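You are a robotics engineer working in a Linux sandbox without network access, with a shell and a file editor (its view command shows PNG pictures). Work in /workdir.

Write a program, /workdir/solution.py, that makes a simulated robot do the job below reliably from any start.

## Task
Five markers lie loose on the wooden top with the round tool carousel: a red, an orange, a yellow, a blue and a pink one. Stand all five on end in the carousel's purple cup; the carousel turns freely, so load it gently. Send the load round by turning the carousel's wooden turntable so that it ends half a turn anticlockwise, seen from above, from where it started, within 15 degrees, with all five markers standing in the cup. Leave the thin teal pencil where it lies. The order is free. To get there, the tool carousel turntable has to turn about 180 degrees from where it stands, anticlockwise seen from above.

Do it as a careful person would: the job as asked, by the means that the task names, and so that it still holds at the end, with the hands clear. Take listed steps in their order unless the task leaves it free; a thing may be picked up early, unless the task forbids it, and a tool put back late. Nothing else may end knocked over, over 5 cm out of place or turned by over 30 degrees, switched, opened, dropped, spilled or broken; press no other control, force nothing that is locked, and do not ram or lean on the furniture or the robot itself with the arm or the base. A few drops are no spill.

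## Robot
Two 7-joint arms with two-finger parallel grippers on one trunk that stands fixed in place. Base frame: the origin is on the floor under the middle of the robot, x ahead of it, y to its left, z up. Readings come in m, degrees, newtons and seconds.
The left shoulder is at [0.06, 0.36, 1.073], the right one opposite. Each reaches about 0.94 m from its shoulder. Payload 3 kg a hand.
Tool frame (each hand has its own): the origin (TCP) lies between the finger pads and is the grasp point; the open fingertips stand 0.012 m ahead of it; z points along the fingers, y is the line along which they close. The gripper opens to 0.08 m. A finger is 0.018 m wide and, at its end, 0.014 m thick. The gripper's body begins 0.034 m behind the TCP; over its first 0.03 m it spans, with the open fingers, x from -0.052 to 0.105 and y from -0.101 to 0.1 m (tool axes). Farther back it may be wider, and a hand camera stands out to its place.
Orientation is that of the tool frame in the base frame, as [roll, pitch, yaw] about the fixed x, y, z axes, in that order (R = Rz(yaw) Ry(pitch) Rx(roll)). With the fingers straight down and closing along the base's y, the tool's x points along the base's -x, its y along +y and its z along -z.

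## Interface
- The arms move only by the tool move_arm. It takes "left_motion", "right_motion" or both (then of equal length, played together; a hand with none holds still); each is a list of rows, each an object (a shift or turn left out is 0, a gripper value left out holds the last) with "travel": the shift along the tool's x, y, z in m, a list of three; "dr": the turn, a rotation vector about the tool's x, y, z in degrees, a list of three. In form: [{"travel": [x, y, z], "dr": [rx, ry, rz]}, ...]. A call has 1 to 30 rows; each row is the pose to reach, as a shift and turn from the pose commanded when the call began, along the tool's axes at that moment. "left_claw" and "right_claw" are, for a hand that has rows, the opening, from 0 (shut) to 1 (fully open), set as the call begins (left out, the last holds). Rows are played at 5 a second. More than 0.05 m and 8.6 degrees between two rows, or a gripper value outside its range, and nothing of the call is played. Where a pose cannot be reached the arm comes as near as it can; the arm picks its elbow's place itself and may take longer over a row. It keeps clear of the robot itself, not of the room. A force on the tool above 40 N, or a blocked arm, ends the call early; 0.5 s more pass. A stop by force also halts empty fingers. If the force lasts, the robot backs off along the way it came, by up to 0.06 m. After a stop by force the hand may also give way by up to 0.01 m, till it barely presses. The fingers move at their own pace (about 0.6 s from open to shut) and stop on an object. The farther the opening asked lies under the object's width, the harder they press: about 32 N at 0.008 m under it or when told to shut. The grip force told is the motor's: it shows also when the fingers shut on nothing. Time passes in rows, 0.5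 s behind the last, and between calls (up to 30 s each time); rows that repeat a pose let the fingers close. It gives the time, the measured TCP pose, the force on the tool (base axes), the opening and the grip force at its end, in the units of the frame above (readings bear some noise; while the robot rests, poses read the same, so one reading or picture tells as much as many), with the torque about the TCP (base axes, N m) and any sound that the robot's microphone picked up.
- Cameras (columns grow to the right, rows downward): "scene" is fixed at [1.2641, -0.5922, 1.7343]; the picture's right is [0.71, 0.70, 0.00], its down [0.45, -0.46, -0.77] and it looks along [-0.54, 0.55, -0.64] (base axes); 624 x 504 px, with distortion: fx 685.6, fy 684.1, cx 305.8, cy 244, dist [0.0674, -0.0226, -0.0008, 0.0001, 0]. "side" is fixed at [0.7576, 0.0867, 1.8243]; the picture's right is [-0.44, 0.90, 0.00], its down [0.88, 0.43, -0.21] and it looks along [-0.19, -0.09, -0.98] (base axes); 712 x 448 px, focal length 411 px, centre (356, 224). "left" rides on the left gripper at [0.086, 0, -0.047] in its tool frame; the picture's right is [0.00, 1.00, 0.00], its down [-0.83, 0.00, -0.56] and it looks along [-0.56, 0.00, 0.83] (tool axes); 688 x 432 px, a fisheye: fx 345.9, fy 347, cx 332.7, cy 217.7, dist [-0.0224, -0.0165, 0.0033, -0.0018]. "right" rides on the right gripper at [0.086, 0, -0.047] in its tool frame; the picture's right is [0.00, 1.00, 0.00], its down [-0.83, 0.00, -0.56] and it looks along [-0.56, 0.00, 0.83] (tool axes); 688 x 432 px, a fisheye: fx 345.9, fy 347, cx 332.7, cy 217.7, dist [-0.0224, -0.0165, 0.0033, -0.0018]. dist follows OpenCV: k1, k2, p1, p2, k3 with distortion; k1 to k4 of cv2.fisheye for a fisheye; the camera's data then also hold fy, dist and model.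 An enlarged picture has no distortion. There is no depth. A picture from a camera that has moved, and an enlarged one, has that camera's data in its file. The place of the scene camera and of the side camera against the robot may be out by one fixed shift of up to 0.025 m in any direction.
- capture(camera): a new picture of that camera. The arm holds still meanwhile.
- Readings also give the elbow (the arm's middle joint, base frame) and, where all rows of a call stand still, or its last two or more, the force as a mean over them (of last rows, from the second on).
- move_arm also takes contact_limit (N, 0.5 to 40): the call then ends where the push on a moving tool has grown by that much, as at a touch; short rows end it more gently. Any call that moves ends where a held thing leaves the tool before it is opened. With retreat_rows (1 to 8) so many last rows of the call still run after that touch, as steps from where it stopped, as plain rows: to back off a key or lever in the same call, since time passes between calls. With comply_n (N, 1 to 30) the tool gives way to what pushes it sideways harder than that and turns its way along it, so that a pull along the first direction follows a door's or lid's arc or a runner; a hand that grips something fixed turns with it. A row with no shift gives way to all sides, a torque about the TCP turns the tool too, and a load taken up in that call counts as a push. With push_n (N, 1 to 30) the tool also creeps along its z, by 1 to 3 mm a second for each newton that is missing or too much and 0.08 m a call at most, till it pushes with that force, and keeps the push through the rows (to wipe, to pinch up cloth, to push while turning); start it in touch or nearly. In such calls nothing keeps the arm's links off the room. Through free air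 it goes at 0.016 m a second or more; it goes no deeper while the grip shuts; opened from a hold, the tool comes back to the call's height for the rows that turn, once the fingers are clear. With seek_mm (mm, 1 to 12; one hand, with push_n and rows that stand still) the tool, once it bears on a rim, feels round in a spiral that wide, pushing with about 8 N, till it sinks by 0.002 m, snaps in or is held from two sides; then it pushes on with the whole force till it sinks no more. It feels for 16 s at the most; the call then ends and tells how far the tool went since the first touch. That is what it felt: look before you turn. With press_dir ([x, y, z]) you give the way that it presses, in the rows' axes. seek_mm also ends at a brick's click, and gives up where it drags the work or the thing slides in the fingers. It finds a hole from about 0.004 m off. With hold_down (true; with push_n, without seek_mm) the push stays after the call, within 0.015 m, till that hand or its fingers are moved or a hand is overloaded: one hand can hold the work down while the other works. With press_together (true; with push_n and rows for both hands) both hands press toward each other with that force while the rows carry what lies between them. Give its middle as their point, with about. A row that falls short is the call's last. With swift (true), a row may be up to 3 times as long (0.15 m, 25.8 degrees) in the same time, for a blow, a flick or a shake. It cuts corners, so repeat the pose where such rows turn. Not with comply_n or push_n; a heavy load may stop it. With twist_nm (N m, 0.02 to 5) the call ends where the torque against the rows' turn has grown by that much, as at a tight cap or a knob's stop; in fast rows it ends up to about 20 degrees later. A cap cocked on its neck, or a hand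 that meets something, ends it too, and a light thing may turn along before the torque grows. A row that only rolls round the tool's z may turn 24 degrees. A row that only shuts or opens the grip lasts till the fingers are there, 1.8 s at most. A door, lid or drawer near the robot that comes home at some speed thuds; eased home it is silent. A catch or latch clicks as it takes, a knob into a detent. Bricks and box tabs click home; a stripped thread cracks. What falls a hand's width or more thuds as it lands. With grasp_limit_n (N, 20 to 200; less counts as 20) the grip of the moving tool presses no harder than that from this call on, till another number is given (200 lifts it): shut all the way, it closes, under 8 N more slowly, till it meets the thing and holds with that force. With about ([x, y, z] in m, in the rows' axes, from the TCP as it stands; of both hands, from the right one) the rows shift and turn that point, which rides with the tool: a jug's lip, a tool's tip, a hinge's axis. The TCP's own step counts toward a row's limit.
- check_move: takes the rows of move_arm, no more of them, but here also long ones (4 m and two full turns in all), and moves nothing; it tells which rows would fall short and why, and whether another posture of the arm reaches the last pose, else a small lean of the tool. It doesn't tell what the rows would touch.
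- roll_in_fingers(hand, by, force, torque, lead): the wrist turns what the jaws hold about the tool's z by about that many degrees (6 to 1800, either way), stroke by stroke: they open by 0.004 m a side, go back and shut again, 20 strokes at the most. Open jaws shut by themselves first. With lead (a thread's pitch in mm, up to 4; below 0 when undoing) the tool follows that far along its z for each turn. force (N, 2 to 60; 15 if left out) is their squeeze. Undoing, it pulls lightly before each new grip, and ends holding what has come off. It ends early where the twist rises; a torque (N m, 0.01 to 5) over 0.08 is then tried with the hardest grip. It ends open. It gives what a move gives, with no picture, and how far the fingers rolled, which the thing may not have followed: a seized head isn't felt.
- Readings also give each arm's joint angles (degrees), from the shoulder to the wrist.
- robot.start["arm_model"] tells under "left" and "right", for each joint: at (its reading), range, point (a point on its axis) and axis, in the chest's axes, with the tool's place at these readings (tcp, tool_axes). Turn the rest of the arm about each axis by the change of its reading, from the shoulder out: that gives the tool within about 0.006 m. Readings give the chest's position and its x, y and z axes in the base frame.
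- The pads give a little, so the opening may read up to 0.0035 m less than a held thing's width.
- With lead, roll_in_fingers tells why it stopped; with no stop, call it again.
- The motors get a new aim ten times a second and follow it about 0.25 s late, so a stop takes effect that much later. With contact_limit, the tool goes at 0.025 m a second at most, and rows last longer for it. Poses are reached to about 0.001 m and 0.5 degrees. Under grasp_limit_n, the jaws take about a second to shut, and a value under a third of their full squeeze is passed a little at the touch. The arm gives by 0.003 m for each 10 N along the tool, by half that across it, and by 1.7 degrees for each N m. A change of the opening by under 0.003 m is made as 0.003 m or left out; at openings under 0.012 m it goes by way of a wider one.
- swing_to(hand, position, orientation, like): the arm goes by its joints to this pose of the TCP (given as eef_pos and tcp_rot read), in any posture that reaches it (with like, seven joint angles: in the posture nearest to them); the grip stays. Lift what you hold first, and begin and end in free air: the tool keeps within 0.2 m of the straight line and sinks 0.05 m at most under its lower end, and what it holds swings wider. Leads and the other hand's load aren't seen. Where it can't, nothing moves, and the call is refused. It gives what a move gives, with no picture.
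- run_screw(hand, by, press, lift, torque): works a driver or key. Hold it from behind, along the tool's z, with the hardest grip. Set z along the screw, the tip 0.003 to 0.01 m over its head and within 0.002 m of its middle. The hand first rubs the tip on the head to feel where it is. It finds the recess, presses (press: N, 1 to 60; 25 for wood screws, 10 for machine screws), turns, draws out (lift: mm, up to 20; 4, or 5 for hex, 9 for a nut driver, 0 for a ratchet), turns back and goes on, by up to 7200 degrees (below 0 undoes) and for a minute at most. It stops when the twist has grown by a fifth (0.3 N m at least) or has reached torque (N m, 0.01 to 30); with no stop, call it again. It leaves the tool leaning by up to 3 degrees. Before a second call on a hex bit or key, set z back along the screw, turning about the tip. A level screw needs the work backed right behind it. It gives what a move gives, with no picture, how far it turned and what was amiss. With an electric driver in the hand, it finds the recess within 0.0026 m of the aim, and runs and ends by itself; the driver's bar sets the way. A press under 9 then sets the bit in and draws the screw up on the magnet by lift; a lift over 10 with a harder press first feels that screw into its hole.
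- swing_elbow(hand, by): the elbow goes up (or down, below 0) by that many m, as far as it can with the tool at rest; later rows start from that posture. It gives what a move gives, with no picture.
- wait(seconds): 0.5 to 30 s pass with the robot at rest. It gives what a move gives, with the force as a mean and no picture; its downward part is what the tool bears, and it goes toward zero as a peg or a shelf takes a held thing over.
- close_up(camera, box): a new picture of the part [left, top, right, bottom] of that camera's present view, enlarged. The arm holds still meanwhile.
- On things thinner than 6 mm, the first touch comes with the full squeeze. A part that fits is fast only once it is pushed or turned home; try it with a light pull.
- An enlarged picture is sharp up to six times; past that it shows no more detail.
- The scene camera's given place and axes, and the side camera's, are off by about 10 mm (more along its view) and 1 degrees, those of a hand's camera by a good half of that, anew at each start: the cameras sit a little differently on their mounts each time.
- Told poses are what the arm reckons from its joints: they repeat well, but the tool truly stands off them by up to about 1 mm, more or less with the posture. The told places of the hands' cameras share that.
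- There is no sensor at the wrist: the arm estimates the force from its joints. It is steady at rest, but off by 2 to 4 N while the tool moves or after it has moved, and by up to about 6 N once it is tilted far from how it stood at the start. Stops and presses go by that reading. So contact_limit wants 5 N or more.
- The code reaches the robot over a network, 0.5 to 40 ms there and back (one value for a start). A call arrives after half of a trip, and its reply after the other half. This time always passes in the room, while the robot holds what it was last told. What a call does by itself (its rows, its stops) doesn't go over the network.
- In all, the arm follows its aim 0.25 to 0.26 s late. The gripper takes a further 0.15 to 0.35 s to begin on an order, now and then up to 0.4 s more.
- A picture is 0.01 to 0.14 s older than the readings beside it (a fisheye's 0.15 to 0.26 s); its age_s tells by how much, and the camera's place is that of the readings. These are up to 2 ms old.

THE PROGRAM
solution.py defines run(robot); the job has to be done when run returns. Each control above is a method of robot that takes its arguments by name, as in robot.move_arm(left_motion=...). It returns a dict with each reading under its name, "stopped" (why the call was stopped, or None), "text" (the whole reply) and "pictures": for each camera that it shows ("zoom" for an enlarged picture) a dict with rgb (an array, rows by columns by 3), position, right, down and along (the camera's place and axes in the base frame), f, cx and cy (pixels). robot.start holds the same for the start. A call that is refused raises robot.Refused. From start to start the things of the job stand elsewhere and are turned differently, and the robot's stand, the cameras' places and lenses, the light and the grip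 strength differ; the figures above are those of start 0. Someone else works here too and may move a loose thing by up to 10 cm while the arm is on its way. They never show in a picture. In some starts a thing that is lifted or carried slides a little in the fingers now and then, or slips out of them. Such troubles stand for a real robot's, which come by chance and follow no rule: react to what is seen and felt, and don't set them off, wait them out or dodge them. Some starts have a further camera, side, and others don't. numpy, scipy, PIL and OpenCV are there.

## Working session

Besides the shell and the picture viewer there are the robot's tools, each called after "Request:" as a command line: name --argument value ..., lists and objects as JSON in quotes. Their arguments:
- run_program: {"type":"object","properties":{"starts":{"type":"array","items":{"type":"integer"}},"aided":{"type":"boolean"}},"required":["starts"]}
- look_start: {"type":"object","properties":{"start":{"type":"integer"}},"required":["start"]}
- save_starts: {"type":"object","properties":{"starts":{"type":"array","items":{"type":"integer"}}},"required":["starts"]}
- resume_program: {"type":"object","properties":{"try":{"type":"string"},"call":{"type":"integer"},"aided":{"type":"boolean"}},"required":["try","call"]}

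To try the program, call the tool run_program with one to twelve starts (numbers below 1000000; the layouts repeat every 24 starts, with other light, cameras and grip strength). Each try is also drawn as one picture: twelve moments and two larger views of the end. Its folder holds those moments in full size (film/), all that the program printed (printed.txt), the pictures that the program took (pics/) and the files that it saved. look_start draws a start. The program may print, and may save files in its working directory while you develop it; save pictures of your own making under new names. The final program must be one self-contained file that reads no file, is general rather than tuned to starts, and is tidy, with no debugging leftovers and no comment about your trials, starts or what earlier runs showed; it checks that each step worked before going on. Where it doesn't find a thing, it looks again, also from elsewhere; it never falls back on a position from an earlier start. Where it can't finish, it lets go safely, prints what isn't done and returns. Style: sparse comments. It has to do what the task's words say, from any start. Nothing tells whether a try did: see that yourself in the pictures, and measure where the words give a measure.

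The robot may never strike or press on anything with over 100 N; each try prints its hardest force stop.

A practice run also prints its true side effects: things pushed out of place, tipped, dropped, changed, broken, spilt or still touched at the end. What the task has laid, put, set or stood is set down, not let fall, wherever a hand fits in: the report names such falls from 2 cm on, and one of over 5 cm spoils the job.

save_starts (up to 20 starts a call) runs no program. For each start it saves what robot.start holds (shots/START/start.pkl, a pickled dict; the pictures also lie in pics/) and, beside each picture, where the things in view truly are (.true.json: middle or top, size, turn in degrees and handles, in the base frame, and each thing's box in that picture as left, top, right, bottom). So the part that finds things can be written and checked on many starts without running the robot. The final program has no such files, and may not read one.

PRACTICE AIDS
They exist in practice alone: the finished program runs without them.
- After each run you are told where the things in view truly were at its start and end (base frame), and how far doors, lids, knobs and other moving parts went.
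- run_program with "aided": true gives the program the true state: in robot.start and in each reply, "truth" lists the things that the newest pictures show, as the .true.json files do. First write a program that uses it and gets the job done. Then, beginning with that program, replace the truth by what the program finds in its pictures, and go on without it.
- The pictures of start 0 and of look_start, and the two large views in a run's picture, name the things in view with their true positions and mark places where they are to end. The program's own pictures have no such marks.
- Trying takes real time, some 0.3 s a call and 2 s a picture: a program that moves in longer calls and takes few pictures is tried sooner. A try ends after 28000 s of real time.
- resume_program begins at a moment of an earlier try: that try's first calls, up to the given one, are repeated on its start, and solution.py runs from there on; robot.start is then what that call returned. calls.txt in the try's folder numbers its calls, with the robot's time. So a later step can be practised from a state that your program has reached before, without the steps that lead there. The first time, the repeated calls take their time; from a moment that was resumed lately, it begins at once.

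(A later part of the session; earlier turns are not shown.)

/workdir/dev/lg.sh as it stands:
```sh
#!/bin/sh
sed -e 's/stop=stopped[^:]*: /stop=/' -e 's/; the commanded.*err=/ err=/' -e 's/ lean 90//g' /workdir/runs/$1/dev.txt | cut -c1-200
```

Request:
run_program --starts '[2,3,11,22]' --aided true

```text
start 2: the program ran to its end; ended at 931 s after 657 calls; force stops 0; side effects: marker on the floor; marker was dropped, not set down; marker was dropped, not set down; picture: runs/011_start2/film.png
truly, at the start (base frame, m): marker middle [0.837, -0.132, 0.856], turned 167.0 degrees; empty carousel cup top [0.602, -0.06, 0.88], turned 0.0 degrees; marker middle [0.803, -0.033, 0.856], turned 167.0 degrees; marker middle [0.812, 0.01, 0.856], turned 180.0 degrees; marker middle [0.81, 0.106, 0.856], turned -102.0 degrees; marker middle [0.921, 0.163, 0.856], turned -22.0 degrees; tool carousel turntable middle [0.603, 0.009, 0.892], turned to 0.0 degrees (shut 0.0, open 360.0); eyelet press lever middle [0.759, 0.314, 1.143], turned to -0.0 degrees (shut 0.0, open 80.0); eyelet press ram middle [0.72, 0.35, 0.968], slid to -0.0 (shut -0.001, open 0.036); leather tag middle [0.61, 0.475, 0.851], turned -91.0 degrees; leather tag middle [0.675, 0.475, 0.851], turned -92.0 degrees; leather tag middle [0.74, 0.476, 0.851], turned -92.0 degrees
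truly, at the end (base frame, m): marker middle [0.631, -0.379, 0.006], turned 59.0 degrees; empty carousel cup top [0.602, 0.076, 0.88], turned -179.0 degrees; marker middle [0.831, -0.076, 0.856], turned -120.0 degrees; marker middle [0.812, 0.01, 0.856], turned 180.0 degrees; marker middle [0.809, 0.106, 0.856], turned -100.0 degrees; marker middle [0.833, 0.279, 0.856], turned 23.0 degrees; tool carousel turntable middle [0.602, 0.007, 0.892], turned to 180.5 degrees (shut 0.0, open 360.0); eyelet press lever middle [0.759, 0.314, 1.143], turned to -0.0 degrees (shut 0.0, open 80.0); eyelet press ram middle [0.72, 0.35, 0.968], slid to -0.0 (shut -0.001, open 0.036)
truly, parts that move: tool carousel turntable turns from 0 (shut) to 360 (open) degrees: 0 at the start, 0 to 180.8 on the way, 180.5 at the end; eyelet press lever turns from 0 (shut) to 80 (open) degrees: -0 at the start, -0 to -0 on the way, -0 at the end; eyelet press ram slides from -1 (shut) to 36 (open) mm: -0 at the start, -0 to -0 on the way, -0 at the end; reds drawer slides from 0 (shut) to 256 (open) mm: 0 at the start, 0 to 0 on the way, 0 at the end; yellows drawer slides from 0 (shut) to 256 (open) mm: 0 at the start, 0 to 0 on the way, 0 at the end; tracing drawer slides from 0 (shut) to 256 (open) mm: 0 at the start, 0 to 0 on the way, 0 at the end; prints drawer slides from 0 (shut) to 256 (open) mm: 0 at the start, 0 to 0 on the way, 0 at the end
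Not done: the red marker does not stand in the cup; the orange marker does not stand in the cup; the yellow marker does not stand in the cup; the blue marker does not stand in the cup; the pink marker does not stand in the cup

start 3: the program ran to its end; ended at 345 s after 223 calls; force stops 0; side effects: none; picture: runs/011_start3/film.png
truly, at the start (base frame, m): marker middle [0.831, -0.187, 0.856], turned -171.0 degrees; empty carousel cup top [0.597, -0.11, 0.88], turned 0.0 degrees; marker middle [0.899, -0.113, 0.856], turned -155.0 degrees; marker middle [0.895, -0.034, 0.856], turned 9.0 degrees; marker middle [0.871, 0.04, 0.856], turned -174.0 degrees; marker middle [0.786, 0.11, 0.856], turned -18.0 degrees; tool carousel turntable middle [0.598, -0.041, 0.892], turned to 0.0 degrees (shut 0.0, open 360.0); eyelet press lever middle [0.759, 0.264, 1.143], turned to -0.0 degrees (shut 0.0, open 80.0); eyelet press ram middle [0.72, 0.3, 0.968], slid to -0.0 (shut -0.001, open 0.036); leather tag middle [0.61, 0.425, 0.851], turned -91.0 degrees; leather tag middle [0.675, 0.425, 0.851], turned -92.0 degrees
truly, at the end (base frame, m): marker middle [0.586, 0.006, 0.949], turned -110.0 degrees; empty carousel cup top [0.599, 0.026, 0.88], turned 178.0 degrees; marker middle [0.612, 0.005, 0.949], turned -69.0 degrees; marker middle [0.581, 0.04, 0.949], turned -23.0 degrees; marker middle [0.619, 0.015, 0.949], turned -58.0 degrees; marker middle [0.614, 0.045, 0.949], turned -149.0 degrees; tool carousel turntable middle [0.596, -0.043, 0.892], turned to 177.8 degrees (shut 0.0, open 360.0); eyelet press lever middle [0.759, 0.264, 1.143], turned to -0.0 degrees (shut 0.0, open 80.0); eyelet press ram middle [0.72, 0.3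, 0.968], slid to -0.0 (shut -0.001, open 0.036)
truly, parts that move: tool carousel turntable turns from 0 (shut) to 360 (open) degrees: 0 at the start, 0 to 177.8 on the way, 177.8 at the end; eyelet press lever turns from 0 (shut) to 80 (open) degrees: -0 at the start, -0 to -0 on the way, -0 at the end; eyelet press ram slides from -1 (shut) to 36 (open) mm: -0 at the start, -0 to -0 on the way, -0 at the end; reds drawer slides from 0 (shut) to 256 (open) mm: 0 at the start, 0 to 0 on the way, 0 at the end; yellows drawer slides from 0 (shut) to 256 (open) mm: 0 at the start, 0 to 0 on the way, 0 at the end; tracing drawer slides from 0 (shut) to 256 (open) mm: 0 at the start, 0 to 0 on the way, 0 at the end; prints drawer slides from 0 (shut) to 256 (open) mm: 0 at the start, 0 to 0 on the way, 0 at the end; stencils drawer slides from 0 (shut) to 256 (open) mm: 0 at the start, 0 to 0 on the way, 0 at the end
Done.

start 11: the program ran to its end; ended at 378 s after 239 calls; force stops 0; side effects: none; picture: runs/011_start11/film.png
truly, at the start (base frame, m): marker middle [0.602, 0.101, 0.856], turned 170.0 degrees; empty carousel cup top [0.901, 0.01, 0.88], turned -180.0 degrees; marker middle [0.647, 0.001, 0.856], turned 15.0 degrees; marker middle [0.68, -0.064, 0.856], turned -173.0 degrees; marker middle [0.575, -0.147, 0.856], turned 171.0 degrees; marker middle [0.719, -0.209, 0.856], turned 40.0 degrees; tool carousel turntable middle [0.9, -0.059, 0.892], turned to 0.0 degrees (shut 0.0, open 360.0); eyelet press lever middle [0.742, -0.364, 1.143], turned to -0.0 degrees (shut 0.0, open 80.0); teaspoon middle [0.47, -0.31, 0.857], turned 0.0 degrees; eyelet press ram middle [0.78, -0.4, 0.968], slid to -0.0 (shut -0.001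, open 0.036); colored pencil middle [0.501, -0.1, 0.853], turned 0.0 degrees; stir stick middle [0.47, -0.4, 0.852], turned 0.0 degrees; paint cup middle [0.44, -0.51, 0.89], turned 0.0 degrees; leather tag middle [0.76, -0.526, 0.851], turned 88.0 degrees; mixing cup middle [0.44, -0.61, 0.89], turned 0.0 degrees
truly, at the end (base frame, m): marker middle [0.884, -0.118, 0.944], turned -169.0 degrees; empty carousel cup top [0.9, -0.126, 0.88], turned 0.0 degrees; marker middle [0.905, -0.148, 0.948], turned 125.0 degrees; marker middle [0.901, -0.108, 0.944], turned 134.0 degrees; marker middle [0.886, -0.139, 0.945], turned 71.0 degrees; marker middle [0.917, -0.143, 0.949], turned 136.0 degrees; tool carousel turntable middle [0.901, -0.057, 0.892], turned to 179.9 degrees (shut 0.0, open 360.0); eyelet press lever middle [0.742, -0.364, 1.143], turned to -0.0 degrees (shut 0.0, open 80.0)
truly, parts that move: tool carousel turntable turns from 0 (shut) to 360 (open) degrees: 0 at the start, 0 to 179.9 on the way, 179.9 at the end; eyelet press lever turns from 0 (shut) to 80 (open) degrees: -0 at the start, -0 to -0 on the way, -0 at the end; eyelet press ram slides from -1 (shut) to 36 (open) mm: -0 at the start, -0 to -0 on the way, -0 at the end; reds drawer slides from 0 (shut) to 256 (open) mm: 0 at the start, 0 to 0 on the way, 0 at the end; tracing drawer slides from 0 (shut) to 256 (open) mm: 0 at the start, 0 to 0 on the way, 0 at the end; yellows drawer slides from 0 (shut) to 256 (open) mm: 0 at the start, 0 to 0 on the way, 0 at the end; prints drawer slides from 0 (shut) to 256 (open) mm: 0 at the start, 0 to 0 on the way, 0 at the end; stencils drawer slides from 0 (shut) to 256 (open) mm: 0 at the start, 0 to 0 on the way, 0 at the end
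Done.

start 22: the program ran to its end; ended at 317 s after 201 calls; force stops 0; side effects: none; picture: runs/011_start22/film.png
truly, at the start (base frame, m): marker middle [0.521, 0.081, 0.856], turned -132.0 degrees; empty carousel cup top [0.865, 0.01, 0.88], turned -180.0 degrees; marker middle [0.688, 0.011, 0.856], turned -5.0 degrees; marker middle [0.622, -0.093, 0.856], turned -12.0 degrees; marker middle [0.613, -0.155, 0.856], turned -12.0 degrees; marker middle [0.732, -0.185, 0.856], turned 75.0 degrees; tool carousel turntable middle [0.864, -0.059, 0.892], turned to 0.0 degrees (shut 0.0, open 360.0); eyelet press lever middle [0.742, -0.364, 1.143], turned to -0.0 degrees (shut 0.0, open 80.0); teaspoon middle [0.47, -0.31, 0.857], turned 0.0 degrees; stir stick middle [0.47, -0.4, 0.852], turned 0.0 degrees; eyelet press ram middle [0.78, -0.4, 0.968], slid to -0.0 (shut -0.001, open 0.036); colored pencil middle [0.465, -0.1, 0.853], turned 0.0 degrees; paint cup middle [0.44, -0.51, 0.89], turned 0.0 degrees; mixing cup middle [0.44, -0.61, 0.89], turned 0.0 degrees; leather tag middle [0.76, -0.526, 0.851], turned 88.0 degrees; tracing drawer middle [0.545, -0.01, 0.738], slid to 0.0 (shut 0.0, open 0.256)
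truly, at the end (base frame, m): marker middle [0.842, -0.118, 0.948], turned -62.0 degrees; empty carousel cup top [0.864, -0.126, 0.88], turned 0.0 degrees; marker middle [0.85, -0.106, 0.949], turned -57.0 degrees; marker middle [0.875, -0.104, 0.949], turned -105.0 degrees; marker middle [0.888, -0.121, 0.949], turned -164.0 degrees; marker middle [0.85, -0.145, 0.949], turned 24.0 degrees; tool carousel turntable middle [0.865, -0.057, 0.892], turned to 180.4 degrees (shut 0.0, open 360.0); eyelet press lever middle [0.742, -0.364, 1.143], turned to -0.0 degrees (shut 0.0, open 80.0)
truly, parts that move: tool carousel turntable turns from 0 (shut) to 360 (open) degrees: 0 at the start, -0.1 to 180.4 on the way, 180.4 at the end; eyelet press lever turns from 0 (shut) to 80 (open) degrees: -0 at the start, -0 to -0 on the way, -0 at the end; eyelet press ram slides from -1 (shut) to 36 (open) mm: -0 at the start, -0 to -0 on the way, -0 at the end; tracing drawer slides from 0 (shut) to 256 (open) mm: 0 at the start, 0 to 0 on the way, 0 at the end; reds drawer slides from 0 (shut) to 256 (open) mm: 0 at the start, 0 to 0 on the way, 0 at the end; prints drawer slides from 0 (shut) to 256 (open) mm: 0 at the start, 0 to 0 on the way, 0 at the end; stencils drawer slides from 0 (shut) to 256 (open) mm: 0 at the start, 0 to 0 on the way, 0 at the end; yellows drawer slides from 0 (shut) to 256 (open) mm: 0 at the start, 0 to 0 on the way, 0 at the end
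Done.
```

```bash
cd /workdir && dev/lg.sh 011_start2 | head -150
```

```text
[0.6027 0.0074 0.8501] [0.732 0.35  0.85 ] 0.66 {'scene': [14.3, 19.4, -7.1], 'right': [-1.8, 0.9, -13.8], 'left': [1.9, -3.7, -0.9], 'side': [-1.9, 23.2, -4.1]}
[44 18] red on top [ 0.839 -0.135  0.856] [0.66 0.44]  err [2, -3, 0]
[44 18] orange on top [ 0.804 -0.034  0.856] [0.65 0.41]  err [1, -1, 0]
[44 18] yellow on top [0.814 0.009 0.856] [0.53 0.51]  err [2, -1, 0]
[44 18] blue on top [0.813 0.106 0.856] [0.68 0.27]  err [3, 0, 0]
[44 18] pink on top [0.926 0.163 0.856] [0.75 0.03]  err [5, 0, 0]
[44 18] pencil on top [1.015 0.048 0.854] [0.65 0.84]  err [94, -115, -2]
[44 18] == pink left B9 direct=True open=0.032 drag=0.00 cost=3.3 
[73 19] hover 2.5  err [3, -1, 0]
[79 19] grip w=0.0119 F=[-0.9, -0.5, 0.3] z=0.2 
[81 19] place 1.2 [ 19.  11. 101.] of 25 
   !! l t=88.3 stop=the held thing left the tool err=[ 7.3  5.1 -7.7] 7.5 F=[-1.4, -1.1, 0.5] w=0.0
[88 19] !! slipped 
[95 24] pink on top [0.835 0.282 0.856] [0.73 0.07]  err [2, 3, 0]
[95 24] == red right B9 direct=True open=0.032 drag=0.00 cost=1.1 
[108 25] hover 3.4  err [0, 0, 0]
[114 25] grip w=0.0119 F=[0.7, -0.9, 1.0] z=0.9 
[116 25] place 0.1 [ 16.  17. 101.] of 58 
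   !! r t=117.1 stop=the held thing left the tool err=[ 56.1 -45.  -89.8] 31.3 F=[1.7, -0.3, -0.8] w=0.0
   !! posture [ -7.   1.  10.  14. -33. -24.  -9.]
[117 25] !! slipped 
[129 30] red on top [ 0.259 -0.366  0.856] [0.23 0.07]  err [-544, -333, 0]
[129 30] == orange right A18 direct=False open=0.080 drag=0.04 cost=4.8 
[141 31] hover 1.9  err [0, 0, 0]
   !! r t=145.2 stop=the force on the tool changed by as much as was asked err=[ 0.8  0.8 10.4] 0.4 F=[0.4, -0.6, -0.2] w=0.0799
[148 32] == orange right A18 direct=False open=0.080 drag=0.03 cost=4.9 
[159 33] hover 0.8  err [-1, -1, 0]
[168 33] grip w=0.0106 F=[0.7, -0.5, 1.7] z=2.2 
[169 33] place 1.3 [232. -16.   5.] of 2 
[172 37] hold moved 8.2 [[27, 30, 14, 24], [44, 7, 6, 3]] w=0.0106  err [-2, -4, 2] err [3, -1, -1] lean 88
[172 37] place 1.3 [232. -16.   5.] of 2 
[180 38] == red right B45 direct=True open=0.032 drag=0.00 cost=0.1 
[190 39] !! red gone [[0.   0.67]] 
[193 44] red on top [ 0.257 -0.364  0.856] [0.22 0.07]  err [-574, -288, 0]
[193 44] == red right B45 direct=True open=0.032 drag=0.00 cost=0.3 
[202 45] !! red gone [[0.   0.64]] 
[205 50] red on top [ 0.253 -0.331  0.856] [0.26 0.16]  err [-578, -255, 0]
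[205 50] == red right B45 direct=True open=0.032 drag=0.00 cost=0.3 
[214 51] !! red gone [[0.   0.53]] 
[217 56] red on top [ 0.253 -0.331  0.856] [0.26 0.15]  err [-578, -255, 0]
[217 56] == red right B45 direct=True open=0.032 drag=0.00 cost=0.3 
[226 57] !! red gone [[0.   0.52]] 
[229 62] red on top [ 0.286 -0.337  0.856] [0.23 0.1 ]  err [-545, -261, 0]
[229 62] == red right B45 direct=True open=0.032 drag=0.00 cost=0.2 
[238 63] !! red gone [[0.   0.49]] 
[240 68] red on top [ 0.255 -0.321  0.856] [0.23 0.16]  err [-576, -245, 0]
[240 68] == red right B45 direct=True open=0.032 drag=0.00 cost=0.3 
[250 69] !! red gone [[0.   0.37]] 
[252 74] red on top [ 0.252 -0.33   0.856] [0.26 0.15]  err [-579, -254, 0]
[252 74] == red right B45 direct=True open=0.032 drag=0.00 cost=0.3 
[261 75] !! red gone [[0.   0.51]] 
[264 80] red on top [ 0.253 -0.331  0.856] [0.26 0.15]  err [-578, -255, 0]
[264 80] == red right B45 direct=True open=0.032 drag=0.00 cost=0.3 
[273 81] !! red gone [[0.   0.51]] 
[276 86] red on top [ 0.254 -0.331  0.856] [0.26 0.16]  err [-577, -255, 0]
[276 86] == red right B45 direct=True open=0.032 drag=0.00 cost=0.3 
[285 87] !! red gone [[0.   0.52]] 
[288 92] red on top [ 0.26  -0.332  0.856] [0.26 0.16]  err [-571, -256, 0]
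[288 92] == red right B45 direct=True open=0.032 drag=0.00 cost=0.2 
[297 93] !! red gone [[0.   0.52]] 
[300 98] red on top [ 0.255 -0.359  0.856] [0.21 0.06]  err [-576, -283, 0]
[300 98] == red right B45 direct=True open=0.032 drag=0.00 cost=0.3 
[309 99] !! red gone [[0.   0.64]] 
[312 104] red on top [ 0.258 -0.364  0.856] [0.22 0.07]  err [-573, -288, 0]
[312 104] == red right B45 direct=True open=0.032 drag=0.00 cost=0.3 
[321 105] !! red gone [[0.   0.65]] 
[324 110] red on top [ 0.261 -0.357  0.856] [0.22 0.13]  err [-570, -281, 0]
[324 110] == red right B45 direct=True open=0.032 drag=0.00 cost=0.3 
[332 111] !! red gone [[0.   0.67]] 
[335 116] red on top [ 0.261 -0.333  0.856] [0.26 0.15]  err [-570, -257, 0]
[335 116] == red right B45 direct=True open=0.032 drag=0.00 cost=0.2 
[345 117] !! red gone [[0.   0.51]] 
[348 122] red on top [ 0.261 -0.325  0.856] [0.23 0.15]  err [-570, -249, 0]
[348 122] == red right B45 direct=True open=0.032 drag=0.00 cost=0.3 
[358 123] !! red gone [[0.  0.4]] 
[360 128] red on top [ 0.285 -0.337  0.856] [0.23 0.1 ]  err [-546, -261, 0]
[360 128] == red right B45 direct=True open=0.032 drag=0.00 cost=0.2 
[369 129] !! red gone [[0.   0.48]] 
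[371 134] red on top [ 0.255 -0.32   0.856] [0.24 0.21]  err [-576, -244, 0]
[371 134] == red right B45 direct=True open=0.032 drag=0.00 cost=0.3 
[379 135] !! red gone [[0.   0.38]] 
[382 140] red on top [ 0.253 -0.331  0.856] [0.26 0.16]  err [-578, -255, 0]
[382 140] == red right B45 direct=True open=0.032 drag=0.00 cost=0.3 
[391 141] !! red gone [[0.   0.52]] 
[394 146] red on top [ 0.254 -0.331  0.856] [0.26 0.16]  err [-577, -255, 0]
[394 146] == red right B45 direct=True open=0.032 drag=0.00 cost=0.3 
[402 147] !! red gone [[0.   0.52]] 
[405 152] red on top [ 0.262 -0.362  0.856] [0.21 0.12]  err [-569, -286, 0]
[405 152] == red right B45 direct=True open=0.032 drag=0.00 cost=0.3 
[414 153] !! red gone [[0.  0.7]] 
[417 158] red on top [ 0.259 -0.363  0.856] [0.22 0.07]  err [-572, -287, 0]
[417 158] == red right B45 direct=True open=0.032 drag=0.00 cost=0.3 
[425 159] !! red gone [[0.   0.65]] 
[428 164] red on top [ 0.253 -0.331  0.856] [0.26 0.17]  err [-578, -255, 0]
[428 164] == red right B45 direct=True open=0.032 drag=0.00 cost=0.3 
[436 165] !! red gone [[0.   0.54]] 
[439 170] red on top [ 0.253 -0.331  0.856] [0.26 0.16]  err [-578, -255, 0]
[439 170] == red right B45 direct=True open=0.032 drag=0.00 cost=0.3 
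[448 171] !! red gone [[0.   0.51]] 
[451 176] red on top [ 0.253 -0.331  0.856] [0.26 0.15]  err [-578, -255, 0]
[451 176] == red right B45 direct=True open=0.032 drag=0.00 cost=0.3 
[460 177] !! red gone [[0.  0.5]] 
[462 182] red on top [ 0.254 -0.331  0.856] [0.26 0.15]  err [-577, -255, 0]
[462 182] == red right B45 direct=True open=0.032 drag=0.00 cost=0.3 
[471 183] !! red gone [[0.   0.51]] 
[474 188] red on top [ 0.258 -0.364  0.856] [0.22 0.07]  err [-573, -288, 0]
[474 188] == red right B45 direct=True open=0.032 drag=0.00 cost=0.3 
[482 189] !! red gone [[0.   0.65]] 
[482 189] == stroke right 180 of 180 z=[-0. -0. -1.] 
[498 189] turned 89.8 F=[1.1, -0.5, -1.2] w=0.0277 
[502 189] turned 180.5 F=[-0.1, 1.6, 0.0] w=0.0277 
[512 198] cup 5 
[512 198] !! red not in cup [0, 0, 0, 0, 0] 
[519 203] red on top [ 0.253 -0.331  0.856] [0.27 0.17]  err [-578, -255, 0]
[519 203] == red right B45 direct=True open=0.032 drag=0.00 cost=0.7 
[529 204] !! red gone [[0.   0.51]] 
[532 209] red on top [ 0.265 -0.362  0.856] [0.22 0.14]  err [-566, -286, 0]
[532 209] == red left B45 direct=True open=0.032 drag=0.00 cost=0.3 
[543 210] !! red gone [[0.   0.69]] 
[548 215] red on top [ 0.262 -0.333  0.856] [0.25 0.17]  err [-569, -257, 0]
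[548 215] == red right B45 direct=True open=0.032 drag=0.00 cost=0.6 
[557 216] !! red gone [[0.   0.52]] 
[560 221] red on top [ 0.257 -0.361  0.856] [0.21 0.07]  err [-574, -285, 0]
[560 221] == red left B45 direct=True open=0.032 drag=0.00 cost=0.3 
[573 222] !! red gone [[0.   0.64]] 
[578 227] red on top [ 0.264 -0.362  0.856] [0.21 0.13]  err [-567, -286, 0]
[578 227] == red left B45 direct=True open=0.032 drag=0.00 cost=0.3 
[591 228] !! red gone [[0.   0.69]] 
[597 233] red on top [ 0.262 -0.333  0.856] [0.27 0.18]  err [-569, -257, 0]
[597 233] == red right B45 direct=True open=0.032 drag=0.00 cost=0.6 
[606 234] !! red gone [[0.   0.55]] 
[608 239] red on top [ 0.287 -0.337  0.856] [0.23 0.11]  err [-544, -261, 0]
[608 239] == red right B45 direct=True open=0.032 drag=0.00 cost=0.6 
[618 240] !! red gone [[0.   0.47]] 
[620 245] red on top [ 0.261 -0.333  0.856] [0.27 0.18]  err [-570, -257, 0]
[620 245] == red right B45 direct=True open=0.032 drag=0.00 cost=0.6 
[628 246] !! red gone [[0.   0.54]] 
[631 251] red on top [ 0.262 -0.332  0.856] [0.27 0.18]  err [-569, -256, 0]
[631 251] == red right B45 direct=True open=0.032 drag=0.00 cost=0.6 
[641 252] !! red gone [[0.   0.53]] 
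[643 257] red on top [ 0.257 -0.364  0.856] [0.21 0.07]  err [-574, -288, 0]
[643 257] == red left B45 direct=True open=0.032 drag=0.00 cost=0.3 
[656 258] !! red gone [[0.   0.66]] 
[661 263] red on top [ 0.253 -0.331  0.856] [0.25 0.17]  err [-578, -255, 0]
[661 263] == red right B45 direct=True open=0.032 drag=0.00 cost=0.7 
[671 264] !! red gone [[0.   0.53]] 
[673 269] red on top [ 0.262 -0.358  0.856] [0.22 0.12]  err [-569, -282, 0]
[673 269] == red left B45 direct=True open=0.032 drag=0.00 cost=0.3 
[684 270] !! red gone [[0.   0.66]] 
[689 275] red on top [ 0.255 -0.32   0.856] [0.25 0.2 ]  err [-576, -244, 0]
```

View /workdir/runs/011_start2/film.png

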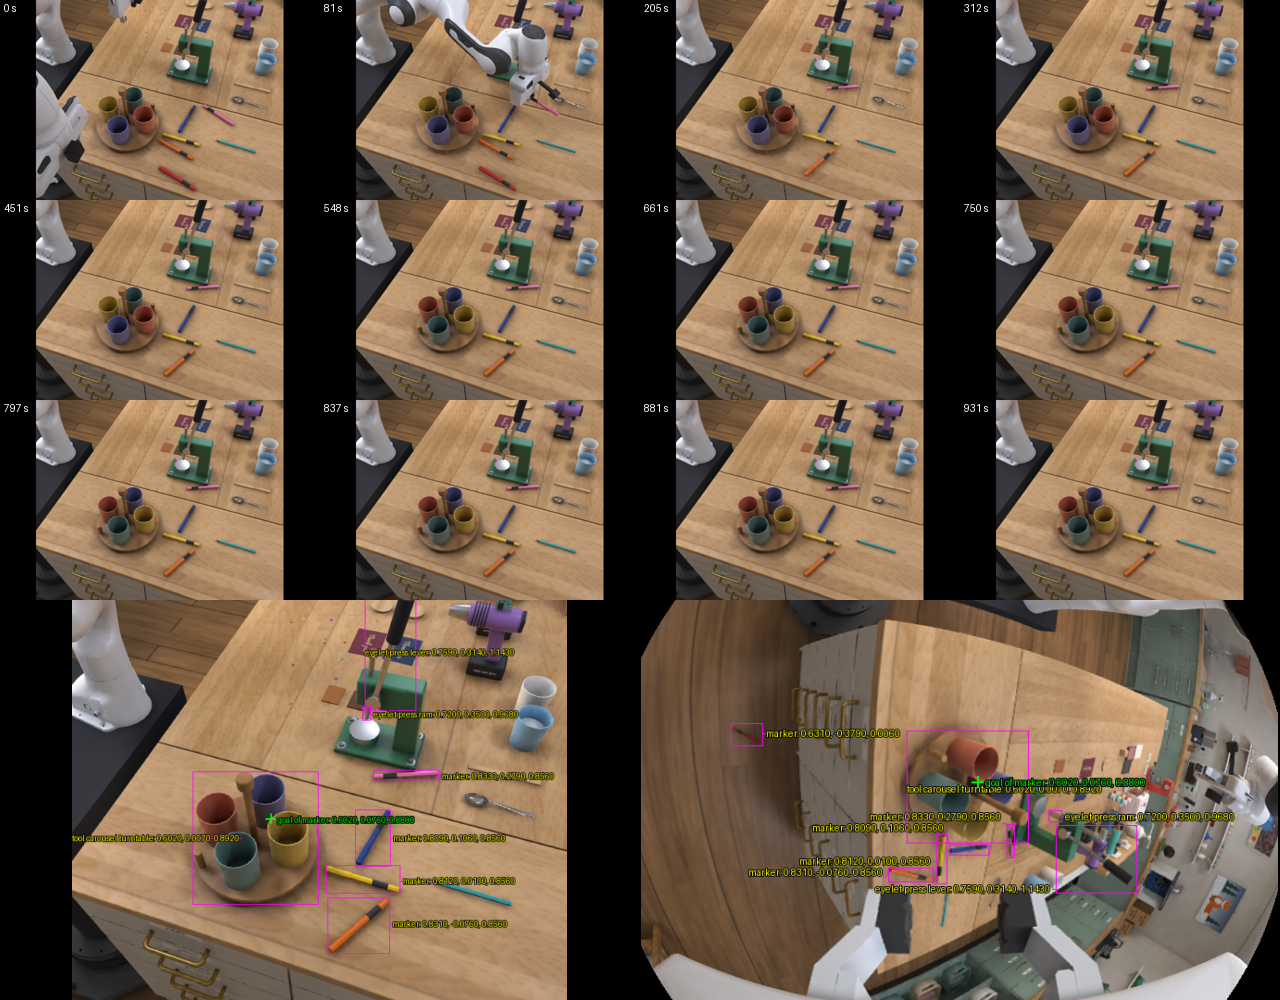

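```bash
cd /workdir && ls runs runs/011_start2 && sed -n 1,70p runs/011_start2/calls.txt | cut -c1-220; grep -h -B6 -A1 "left the tool" runs/*/dev.txt | cut -c1-220
```

```text
runs:
003_start0
004_start0
005_start0
006_start8
007_start11
007_start2
007_start33
008_start8
009_start0
009_start8
010_start11
010_start2
010_start22
010_start3
011_start11
011_start2
011_start22
011_start3

runs/011_start2:
calls.txt
dev.txt
film
film.png
log.pkl
pics
printed.txt
solution.py
1 1.9 s move_arm
2 3.6 s move_arm
3 5.1 s swing_to
4 6.6 s swing_to
5 6.6 s capture
6 7.0 s capture
7 7.3 s capture
8 7.4 s capture
9 12.1 s swing_to
10 12.4 s capture
11 14.7 s swing_to
12 16.5 s swing_to
13 16.8 s capture
14 18.5 s swing_to
15 18.8 s capture
16 20.0 s swing_to
17 21.4 s swing_to
18 22.8 s swing_to
19 24.4 s swing_to
20 25.4 s swing_to
21 25.7 s capture
22 28.4 s swing_to
23 28.7 s capture
24 31.1 s swing_to
25 31.4 s capture
26 36.0 s swing_to
27 36.4 s capture
28 37.3 s swing_to
29 38.7 s swing_to
30 40.9 s swing_to
31 43.4 s swing_to
32 44.3 s swing_to
33 44.6 s capture
34 46.1 s close_up
35 46.2 s close_up
36 62.4 s swing_to
37 65.1 s swing_to
38 67.1 s swing_to
39 69.0 s swing_to
40 71.2 s swing_to
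41 73.3 s move_arm
42 73.6 s capture
43 75.5 s move_arm
44 77.7 s move_arm
45 79.4 s move_arm
46 80.7 s move_arm
47 82.7 s swing_to
48 85.7 s swing_to
49 88.3 s swing_to
50 90.0 s move_arm
51 90.8 s move_arm
52 92.5 s swing_to
53 95.0 s swing_to
54 95.3 s capture
55 95.3 s capture
56 95.7 s capture
57 96.0 s capture
58 96.1 s capture
59 105.6 s swing_to
60 107.8 s move_arm
61 108.1 s capture
62 110.1 s move_arm
63 112.2 s move_arm
64 114.2 s move_arm
65 115.5 s move_arm
66 117.1 s swing_to
67 118.8 s move_arm
68 126.0 s move_arm
69 129.2 s swing_to
70 129.5 s capture
[103 30] yellow on top [0.787 0.022 0.855] [0.45 0.2 ] moved 4  err [-2, 0, -1] lean 90
[103 30] blue on top [0.74  0.109 0.855] [0.67 0.11] moved 49  err [-1, 1, -1] lean 90
[103 30] == blue left A0 direct=True open=0.032 cost=1.3 
[111 31] hover 0.9  err [-1, 1, -1] lean 90
[114 31] down [-0.1  0.2  0.8] F=[1.4, -0.9, 1.2] 
[117 31] place 0.9 [-14.  19. 101.] of 36 
   !! l t=118.6 stop=stopped (left hand): the held thing left the tool; the commanded pose is now the measured one err=[ 45.7  13.8 -99.5] 13.1 F=[1.6, 2.8, -2.4] w=0.0
   !! posture [ -7.   1.   1.  12.  10. -18.  -8.]
--
[45 18] blue on top [0.813 0.106 0.855] [0.7  0.27]  err [3, 0, -1] lean 90
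[45 18] pink on top [0.925 0.164 0.855] [0.77 0.06]  err [4, 1, -1] lean 90
[45 18] pencil on top [1.015 0.048 0.853] [0.72 0.89]  err [94, -115, -3] lean 90
[45 18] == pink left A9 direct=True open=0.032 drag=0.00 cost=2.3 
[67 19] hover 3.0  err [2, -1, -1] lean 90
[74 19] place 0.3 [ 15.  16. 101.] of 41 
   !! l t=75.2 stop=stopped (left hand): the held thing left the tool; the commanded pose is now the measured one err=[ 3.6 -0.5 -1.8] 1.5 F=[0.4, -0.5, -0.4] w=0.0
[75 19] !! slipped 
--
[210 60] place 0.3 [-206. -145.    5.] of 12 
[216 64] hold moved 2.9 [[49, 47, 0, 49], [0, 5, 8, 2]] w=0.0121  err [1, 1, 1] lean 90 err [1, 2, 0] lean 89
[216 64] place 0.3 [-206. -145.    5.] of 12 
[225 65] == pink left B45 direct=True open=0.032 drag=0.00 cost=0.3 
[237 67] hover 4.2  err [2, 1, -2] lean 90
[243 67] place 2.2 [-15.  12.  98.] of 30 
   !! l t=246.0 stop=stopped (left hand): the held thing left the tool; the commanded pose is now the measured one err=[-0.   0.6  0.7] 0.1 F=[0.5, 1.6, -0.3] w=0.0
[246 67] !! slipped 
--
[44 18] pink on top [0.926 0.163 0.856] [0.75 0.03]  err [5, 0, 0] lean 90
[44 18] pencil on top [1.015 0.048 0.854] [0.65 0.84]  err [94, -115, -2] lean 90
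[44 18] == pink left B9 direct=True open=0.032 drag=0.00 cost=3.3 
[73 19] hover 2.5  err [3, -1, 0] lean 90
[79 19] grip w=0.0119 F=[-0.9, -0.5, 0.3] z=0.2 
[81 19] place 1.2 [ 19.  11. 101.] of 25 
   !! l t=88.3 stop=stopped (left hand): the held thing left the tool; the commanded pose is now the measured one err=[ 7.3  5.1 -7.7] 7.5 F=[-1.4, -1.1, 0.5] w=0.0
[88 19] !! slipped 
[95 24] pink on top [0.835 0.282 0.856] [0.73 0.07]  err [2, 3, 0] lean 90
[95 24] == red right B9 direct=True open=0.032 drag=0.00 cost=1.1 
[108 25] hover 3.4  err [0, 0, 0] lean 90
[114 25] grip w=0.0119 F=[0.7, -0.9, 1.0] z=0.9 
[116 25] place 0.1 [ 16.  17. 101.] of 58 
   !! r t=117.1 stop=stopped (right hand): the held thing left the tool; the commanded pose is now the measured one err=[ 56.1 -45.  -89.8] 31.3 F=[1.7, -0.3, -0.8] w=0.0
   !! posture [ -7.   1.  10.  14. -33. -24.  -9.]
```

```bash
cd /workdir && for r in 011_start3 011_start11 011_start22; do echo $r; dev/lg.sh $r | grep -E '==|!!|grip'; done
```

```text
011_start3
[41 18] == red right B36 direct=True open=0.032 drag=0.00 cost=0.6 
[68 19] grip w=0.0118 F=[1.9, 0.6, 1.3] z=0.4 
[90 28] == orange right A18 direct=True open=0.032 drag=0.00 cost=0.9 
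[107 29] grip w=0.0117 F=[0.0, -1.2, 0.2] z=0.5 
[129 38] == yellow right B45 direct=False open=0.080 drag=0.06 cost=4.8 
[149 39] grip w=0.0112 F=[0.8, 3.3, 3.1] z=2.2 
[161 44] == yellow right B45 direct=True open=0.032 drag=0.00 cost=0.1 
[172 45] grip w=0.0118 F=[3.4, 2.6, -1.2] z=0.2 
[194 54] == blue right A18 direct=True open=0.032 drag=0.00 cost=1.2 
[210 55] grip w=0.0117 F=[1.2, 1.1, -0.4] z=0.5 
[233 64] == pink right A18 direct=False open=0.048 drag=0.00 cost=2.6 
[252 65] grip w=0.0107 F=[-1.0, -0.7, 2.2] z=0.5 
[268 70] == pink right B45 direct=True open=0.032 drag=0.00 cost=0.1 
[282 71] grip w=0.0118 F=[3.2, 0.7, -1.1] z=0.3 
[306 80] == stroke right 180 of 180 z=[-0. -0. -1.] 
011_start11
[34 18] == stroke right 60 of 60 z=[ 0.68 -0.19 -0.71] 
[75 22] == blue right B45 direct=True open=0.032 drag=0.00 cost=-0.0 
[95 23] grip w=0.0118 F=[0.3, 0.2, 2.4] z=-0.0 
[116 32] == red right B45 direct=True open=0.032 drag=0.00 cost=0.0 
[129 33] grip w=0.0118 F=[1.0, 0.5, 1.6] z=-0.1 
[151 42] == orange left B45 direct=True open=0.032 drag=0.00 cost=0.3 
[171 44] grip w=0.0118 F=[0.4, 0.7, 2.8] z=0.5 
[193 53] == yellow left B36 direct=True open=0.032 drag=0.00 cost=0.2 
[206 54] grip w=0.0118 F=[2.3, 0.6, 0.9] z=0.2 
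[227 63] == pink right A0 direct=False open=0.032 drag=0.00 cost=1.3 
[256 65] grip w=0.0115 F=[-0.7, -1.7, 2.5] z=0.2 
[269 70] == pink left B45 direct=True open=0.032 drag=0.00 cost=0.3 
[288 72] grip w=0.0118 F=[0.0, 1.0, 2.3] z=0.2 
[311 81] == stroke right 65 of 123 z=[ 0.79 -0.35 -0.5 ] 
[337 86] == stroke right 61 of 61 z=[ 0.83 -0.24 -0.5 ] 
011_start22
[36 18] == stroke right 60 of 60 z=[ 0.68 -0.19 -0.71] 
[77 22] == orange right B45 direct=True open=0.032 drag=0.00 cost=0.1 
[92 23] grip w=0.0121 F=[0.5, -2.7, 6.8] z=1.6 
[116 32] == yellow right B45 direct=True open=0.032 drag=0.00 cost=0.1 
[129 33] grip w=0.0121 F=[-2.4, 0.1, 3.7] z=1.6 
[152 42] == red left B45 direct=True open=0.032 drag=0.00 cost=0.2 
[170 44] grip w=0.0121 F=[-2.7, 2.9, 3.2] z=0.7 
[190 53] == blue left B45 direct=True open=0.032 drag=0.00 cost=0.2 
[202 54] grip w=0.0121 F=[-2.4, 0.5, 5.1] z=0.6 
[223 63] == pink right A0 direct=True open=0.032 drag=0.00 cost=1.4 
[246 65] grip w=0.0121 F=[-1.3, 0.1, 3.6] z=1.9 
[266 74] == stroke right 87 of 123 z=[ 0.66 -0.56 -0.5 ] 
[287 78] == stroke right 33 of 33 z=[ 0.42  0.06 -0.91] 
```

```bash
cd /workdir && grep "hold moved" runs/*/dev.txt | sed -e 's/\[\[.*\]\]//' | cut -c6-140; dev/lg.sh 010_start2 | grep -E "==|!!"
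```

```text
009_start0/dev.txt:[68 23] hold moved 4.0  w=0.0118  err [-1, 1, 1] lean 7 err [-1, 1, 4] lean 6
009_start0/dev.txt:[142 41] hold moved 2.9  w=0.0118  err [0, 0, 4] lean 7 err [0, -1, 2] lean 7
009_start0/dev.txt:[215 54] hold moved 3.0  w=0.0118  err [0, 0, 0] lean 90 err [0, 1, 0] lean 88
009_start0/dev.txt:[252 65] hold moved 3.0  w=0.0106  err [-1, -2, 1] lean 7 err [-1, 0, -1] lean 7
009_start0/dev.txt:[291 75] hold moved 4.6  w=0.0118  err [-3, 3, 0] lean 90 err [0, 0, -2] lean 89
009_start0/dev.txt:[320 82] hold moved 4.5  w=0.0118  err [0, -1, 0] lean 7 err [0, -2, 4] lean 8
009_start0/dev.txt:[365 101] hold moved 3.0  w=0.0118  err [1, 1, 0] lean 90 err [1, -1, -2] lean 90
009_start0/dev.txt:[394 107] hold moved 5.7  w=0.0102  err [3, -3, 1] lean 7 err [0, -1, -4] lean 7
009_start8/dev.txt:[68 23] hold moved 4.9  w=0.0122  err [-1, 0, 1] lean 7 err [2, 0, 2] lean 7
009_start8/dev.txt:[102 33] hold moved 4.2  w=0.0122  err [0, 1, 1] lean 7 err [2, -1, 2] lean 6
009_start8/dev.txt:[141 43] hold moved 3.0  w=0.012  err [0, 0, 2] lean 7 err [2, 0, 1] lean 7
009_start8/dev.txt:[185 53] hold moved 2.1  w=0.012  err [0, 1, 4] lean 7 err [1, 0, 6] lean 7
009_start8/dev.txt:[265 80] hold moved 2.4  w=0.012  err [0, 0, 1] lean 8 err [1, -1, 0] lean 8
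010_start11/dev.txt:[68 23] hold moved 4.7  w=0.0118  err [0, 0, -4] lean 7 err [2, 1, 0] lean 8
010_start11/dev.txt:[110 34] hold moved 2.2  w=0.0118  err [0, 0, 2] lean 7 err [1, 1, 0] lean 7
010_start11/dev.txt:[148 44] hold moved 1.6  w=0.0118  err [1, -1, -1] lean 15 err [2, 0, 0] lean 15
010_start11/dev.txt:[182 54] hold moved 1.7  w=0.0117  err [0, 0, 2] lean 9 err [1, 0, 1] lean 9
010_start11/dev.txt:[193 58] hold moved 1.7  w=0.0117  err [0, -1, 2] lean 7 err [1, 0, 2] lean 7
010_start11/dev.txt:[204 62] hold moved 2.1  w=0.0117  err [0, 0, 2] lean 9 err [2, 1, 1] lean 9
010_start11/dev.txt:[218 66] hold moved 4.0  w=0.0118  err [1, 0, 1] lean 9 err [2, 0, 4] lean 10
010_start11/dev.txt:[231 70] hold moved 1.6  w=0.0118  err [1, 1, 4] lean 15 err [2, 1, 3] lean 15
010_start11/dev.txt:[242 74] hold moved 0.5  w=0.0118  err [2, 0, 3] lean 15 err [2, 1, 3] lean 15
010_start11/dev.txt:[261 78] hold moved 8.2  w=0.0118  err [-1, -3, -1] lean 90 err [-2, -1, 5] lean 89
010_start11/dev.txt:[290 84] hold moved 2.4  w=0.0118  err [1, 0, 1] lean 7 err [2, 0, 0] lean 7
010_start11/dev.txt:[305 88] hold moved 5.6  w=0.0118  err [0, 0, 0] lean 19 err [2, 1, 1] lean 22
010_start11/dev.txt:[308 92] hold moved 0.6  w=0.0118  err [2, 1, 1] lean 15 err [2, 1, 1] lean 15
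010_start11/dev.txt:[319 96] hold moved 3.2  w=0.0118  err [2, 0, 2] lean 24 err [2, 1, 0] lean 23
010_start11/dev.txt:[334 100] hold moved 21.1  w=0.0118  err [-6, -2, -4] lean 20 err [3, 1, 1] lean 28
010_start11/dev.txt:[414 117] hold moved 1.9  w=0.0115  err [0, 0, 0] lean 90 err [2, 0, -1] lean 90
010_start11/dev.txt:[444 124] hold moved 3.7  w=0.0118  err [0, -1, 2] lean 9 err [3, 0, 0] lean 10
010_start2/dev.txt:[109 29] hold moved 3.0  w=0.0114  err [0, 0, 1] lean 7 err [1, -1, -2] lean 7
010_start2/dev.txt:[150 39] hold moved 16.6  w=0.0106  err [15, 10, 4] lean 90 err [7, 5, -2] lean 84
010_start22/dev.txt:[63 23] hold moved 1.6  w=0.0121  err [0, 0, -1] lean 7 err [1, 0, 0] lean 7
010_start22/dev.txt:[97 33] hold moved 2.4  w=0.0121  err [1, 0, 0] lean 7 err [2, 1, -1] lean 7
010_start22/dev.txt:[131 43] hold moved 3.8  w=0.0112  err [-1, 0, -1] lean 7 err [2, 1, -1] lean 7
010_start22/dev.txt:[170 53] hold moved 6.9  w=0.0102  err [-4, 3, -1] lean 7 err [3, 0, -1] lean 7
010_start22/dev.txt:[216 64] hold moved 2.9  w=0.0121  err [1, 1, 1] lean 90 err [1, 2, 0] lean 89
010_start22/dev.txt:[273 77] hold moved 5.8  w=0.0116  err [0, 2, -1] lean 20 err [2, 1, 1] lean 17
010_start3/dev.txt:[70 23] hold moved 2.2  w=0.0118  err [0, 0, 1] lean 7 err [-1, 2, 0] lean 7
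010_start3/dev.txt:[107 33] hold moved 3.2  w=0.0106  err [0, 0, -1] lean 7 err [0, 1, 0] lean 6
010_start3/dev.txt:[228 55] hold moved 2.2  w=0.0115  err [0, 1, -1] lean 8 err [-1, 2, 1] lean 8
010_start3/dev.txt:[268 65] hold moved 2.5  w=0.0117  err [0, 1, -1] lean 7 err [1, 1, 2] lean 7
010_start3/dev.txt:[309 76] hold moved 2.6  w=0.0115  err [0, 0, 0] lean 12 err [0, 1, 2] lean 12
011_start11/dev.txt:[100 27] hold moved 3.4  w=0.0118  err [-1, -1, -3] lean 7 err [1, 1, -1] lean 6
011_start11/dev.txt:[135 37] hold moved 3.6  w=0.0118  err [-1, 0, 4] lean 7 err [1, 1, 1] lean 7
011_start11/dev.txt:[178 48] hold moved 1.3  w=0.0118  err [-1, 0, 1] lean 7 err [0, 1, 1] lean 7
011_start11/dev.txt:[211 58] hold moved 3.1  w=0.0118  err [0, 0, 3] lean 7 err [1, -1, 6] lean 8
011_start11/dev.txt:[262 69] hold moved 3.7  w=0.0115  err [-2, 0, 0] lean 90 err [1, 0, -1] lean 89
011_start11/dev.txt:[295 76] hold moved 2.0  w=0.0118  err [-1, 1, 1] lean 7 err [0, 0, 0] lean 8
011_start2/dev.txt:[172 37] hold moved 8.2  w=0.0106  err [-2, -4, 2] lean 90 err [3, -1, -1] lean 88
011_start22/dev.txt:[99 27] hold moved 3.8  w=0.0121  err [1, 0, 1] lean 7 err [0, 3, -1] lean 8
011_start22/dev.txt:[135 37] hold moved 4.8  w=0.0121  err [1, 0, 2] lean 7 err [1, 3, -2] lean 8
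011_start22/dev.txt:[174 48] hold moved 1.0  w=0.0121  err [1, -1, -1] lean 8 err [1, 0, -2] lean 8
011_start22/dev.txt:[208 58] hold moved 2.6  w=0.0121  err [0, 0, 0] lean 7 err [1, 0, -3] lean 7
011_start22/dev.txt:[251 69] hold moved 0.9  w=0.0121  err [0, -1, 0] lean 7 err [1, -1, 0] lean 7
011_start3/dev.txt:[73 23] hold moved 5.6  w=0.0118  err [-1, 0, -1] lean 7 err [-2, 3, -2] lean 6
011_start3/dev.txt:[114 33] hold moved 2.1  w=0.0117  err [0, 1, 1] lean 7 err [1, 1, 1] lean 8
011_start3/dev.txt:[153 43] hold moved 6.0  w=0.0112  err [1, -1, 2] lean 90 err [2, 2, -2] lean 89
011_start3/dev.txt:[178 49] hold moved 2.6  w=0.0118  err [0, 1, -2] lean 8 err [0, 3, -2] lean 8
011_start3/dev.txt:[218 59] hold moved 2.3  w=0.0115  err [-1, 1, -1] lean 7 err [-1, 2, 1] lean 7
011_start3/dev.txt:[260 69] hold moved 9.5  w=0.0106  err [2, -3, -5] lean 90 err [2, 3, -2] lean 87
011_start3/dev.txt:[289 75] hold moved 1.8  w=0.0118  err [-1, 0, -2] lean 7 err [-1, 1, -2] lean 8
[45 18] == pink left A9 direct=True open=0.032 drag=0.00 cost=2.3 
   !! l t=75.2 stop=the held thing left the tool err=[ 3.6 -0.5 -1.8] 1.5 F=[0.4, -0.5, -0.4] w=0.0
[75 19] !! slipped 
[85 24] == red right B9 direct=True open=0.032 drag=0.00 cost=1.1 
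[127 34] == orange right A26 direct=False open=0.080 drag=0.00 cost=5.3 
```

```bash
cd /workdir && cat > solution.py <<'EOF'
def run(robot):
    for i in range(3):
        r = robot.close_up(camera="right", box=[230, 200, 440, 400])
        r = robot.wait(seconds=3)
        print(r["t"], r["right_gripper_width"], r["right_gripper_force"], r["stopped"], r["text"][-200:])
    r = robot.close_up(camera="scene", box=[200, 250, 500, 500])
    print([ (t["centre"]) for t in r["truth"] if t["name"] == "marker"])
EOF
```

```text
(no output)
```

Request:
resume_program --try "011_start2" --call 65 --aided true

```text
start 2: the program ran to its end; ended at 126 s after 7 calls; force stops 0; side effects: marker is still touched; picture: runs/012_start2/film.png
truly, at the start (base frame, m): marker middle [0.837, -0.132, 0.856], turned 167.0 degrees; empty carousel cup top [0.602, -0.06, 0.88], turned 0.0 degrees; marker middle [0.803, -0.033, 0.856], turned 167.0 degrees; marker middle [0.812, 0.01, 0.856], turned 180.0 degrees; marker middle [0.81, 0.106, 0.856], turned -102.0 degrees; marker middle [0.921, 0.163, 0.856], turned -22.0 degrees; tool carousel turntable middle [0.603, 0.009, 0.892], turned to 0.0 degrees (shut 0.0, open 360.0); eyelet press lever middle [0.759, 0.314, 1.143], turned to -0.0 degrees (shut 0.0, open 80.0); eyelet press ram middle [0.72, 0.35, 0.968], slid to -0.0 (shut -0.001, open 0.036); leather tag middle [0.61, 0.475, 0.851], turned -91.0 degrees; leather tag middle [0.675, 0.475, 0.851], turned -92.0 degrees; leather tag middle [0.74, 0.476, 0.851], turned -92.0 degrees
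truly, at the end (base frame, m): marker middle [0.837, -0.132, 0.925], turned 166.0 degrees; empty carousel cup top [0.602, -0.06, 0.88], turned 0.0 degrees; marker middle [0.803, -0.033, 0.856], turned 167.0 degrees; marker middle [0.812, 0.01, 0.856], turned 180.0 degrees; marker middle [0.809, 0.106, 0.856], turned -100.0 degrees; marker middle [0.833, 0.279, 0.856], turned 23.0 degrees; tool carousel turntable middle [0.603, 0.009, 0.892], turned to 0.0 degrees (shut 0.0, open 360.0); tracing drawer middle [0.955, -0.04, 0.738], slid to 0.0 (shut 0.0, open 0.256); colored pencil middle [1.002, 0.05, 0.853], turned 180.0 degrees; reds drawer middle [0.505, -0.04, 0.738], slid to 0.0 (shut 0.0, open 0.256); eyelet press lever middle [0.759, 0.314, 1.143], turned to -0.0 degrees (shut 0.0, open 80.0); prints drawer middle [0.955, -0.04, 0.624], slid to 0.0 (shut 0.0, open 0.256); yellows drawer middle [0.505, -0.04, 0.624], slid to 0.0 (shut 0.0, open 0.256); eyelet press ram middle [0.72, 0.35, 0.968], slid to -0.0 (shut -0.001, open 0.036); teaspoon middle [1.03, 0.26, 0.857], turned 180.0 degrees
truly, parts that move: tool carousel turntable turns from 0 (shut) to 360 (open) degrees: 0 at the start, 0 to 0 on the way, 0 at the end; eyelet press lever turns from 0 (shut) to 80 (open) degrees: -0 at the start, -0 to -0 on the way, -0 at the end; eyelet press ram slides from -1 (shut) to 36 (open) mm: -0 at the start, -0 to -0 on the way, -0 at the end; reds drawer slides from 0 (shut) to 256 (open) mm: 0 at the start, 0 to 0 on the way, 0 at the end; yellows drawer slides from 0 (shut) to 256 (open) mm: 0 at the start, 0 to 0 on the way, 0 at the end; tracing drawer slides from 0 (shut) to 256 (open) mm: 0 at the start, 0 to 0 on the way, 0 at the end; prints drawer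 slides from 0 (shut) to 256 (open) mm: 0 at the start, 0 to 0 on the way, 0 at the end; stencils drawer slides from 0 (shut) to 256 (open) mm: 0 at the start, 0 to 0 on the way, 0 at the end
119.0 0.0119 26.9 None t_joint angles: [-7.5, 50.5, 39.3, 75.0, -40.2, 60.0, -127.8]
right_elbow: [0.349, -0.3451, 1.225]
chest position: [-0.0001, 0.0, 1.073]
chest axes: [[1.0, 0.0, 0.0], [0.0, 1.0, 0.0], [0.0, 0.0, 1.0]]
122.6 0.0119 26.9 None t_joint angles: [-7.5, 50.5, 39.3, 75.0, -40.2, 60.0, -127.8]
right_elbow: [0.349, -0.3451, 1.225]
chest position: [-0.0001, 0.0, 1.073]
chest axes: [[1.0, 0.0, 0.0], [0.0, 1.0, 0.0], [0.0, 0.0, 1.0]]
126.1 0.0119 26.7 None t_joint angles: [-7.5, 50.5, 39.3, 75.0, -40.2, 60.0, -127.8]
right_elbow: [0.349, -0.3451, 1.225]
chest position: [-0.0001, 0.0, 1.073]
chest axes: [[1.0, 0.0, 0.0], [0.0, 1.0, 0.0], [0.0, 0.0, 1.0]]
[[0.837, -0.132, 0.925], [0.803, -0.033, 0.856], [0.812, 0.01, 0.856], [0.809, 0.106, 0.856], [0.833, 0.279, 0.856]]
```

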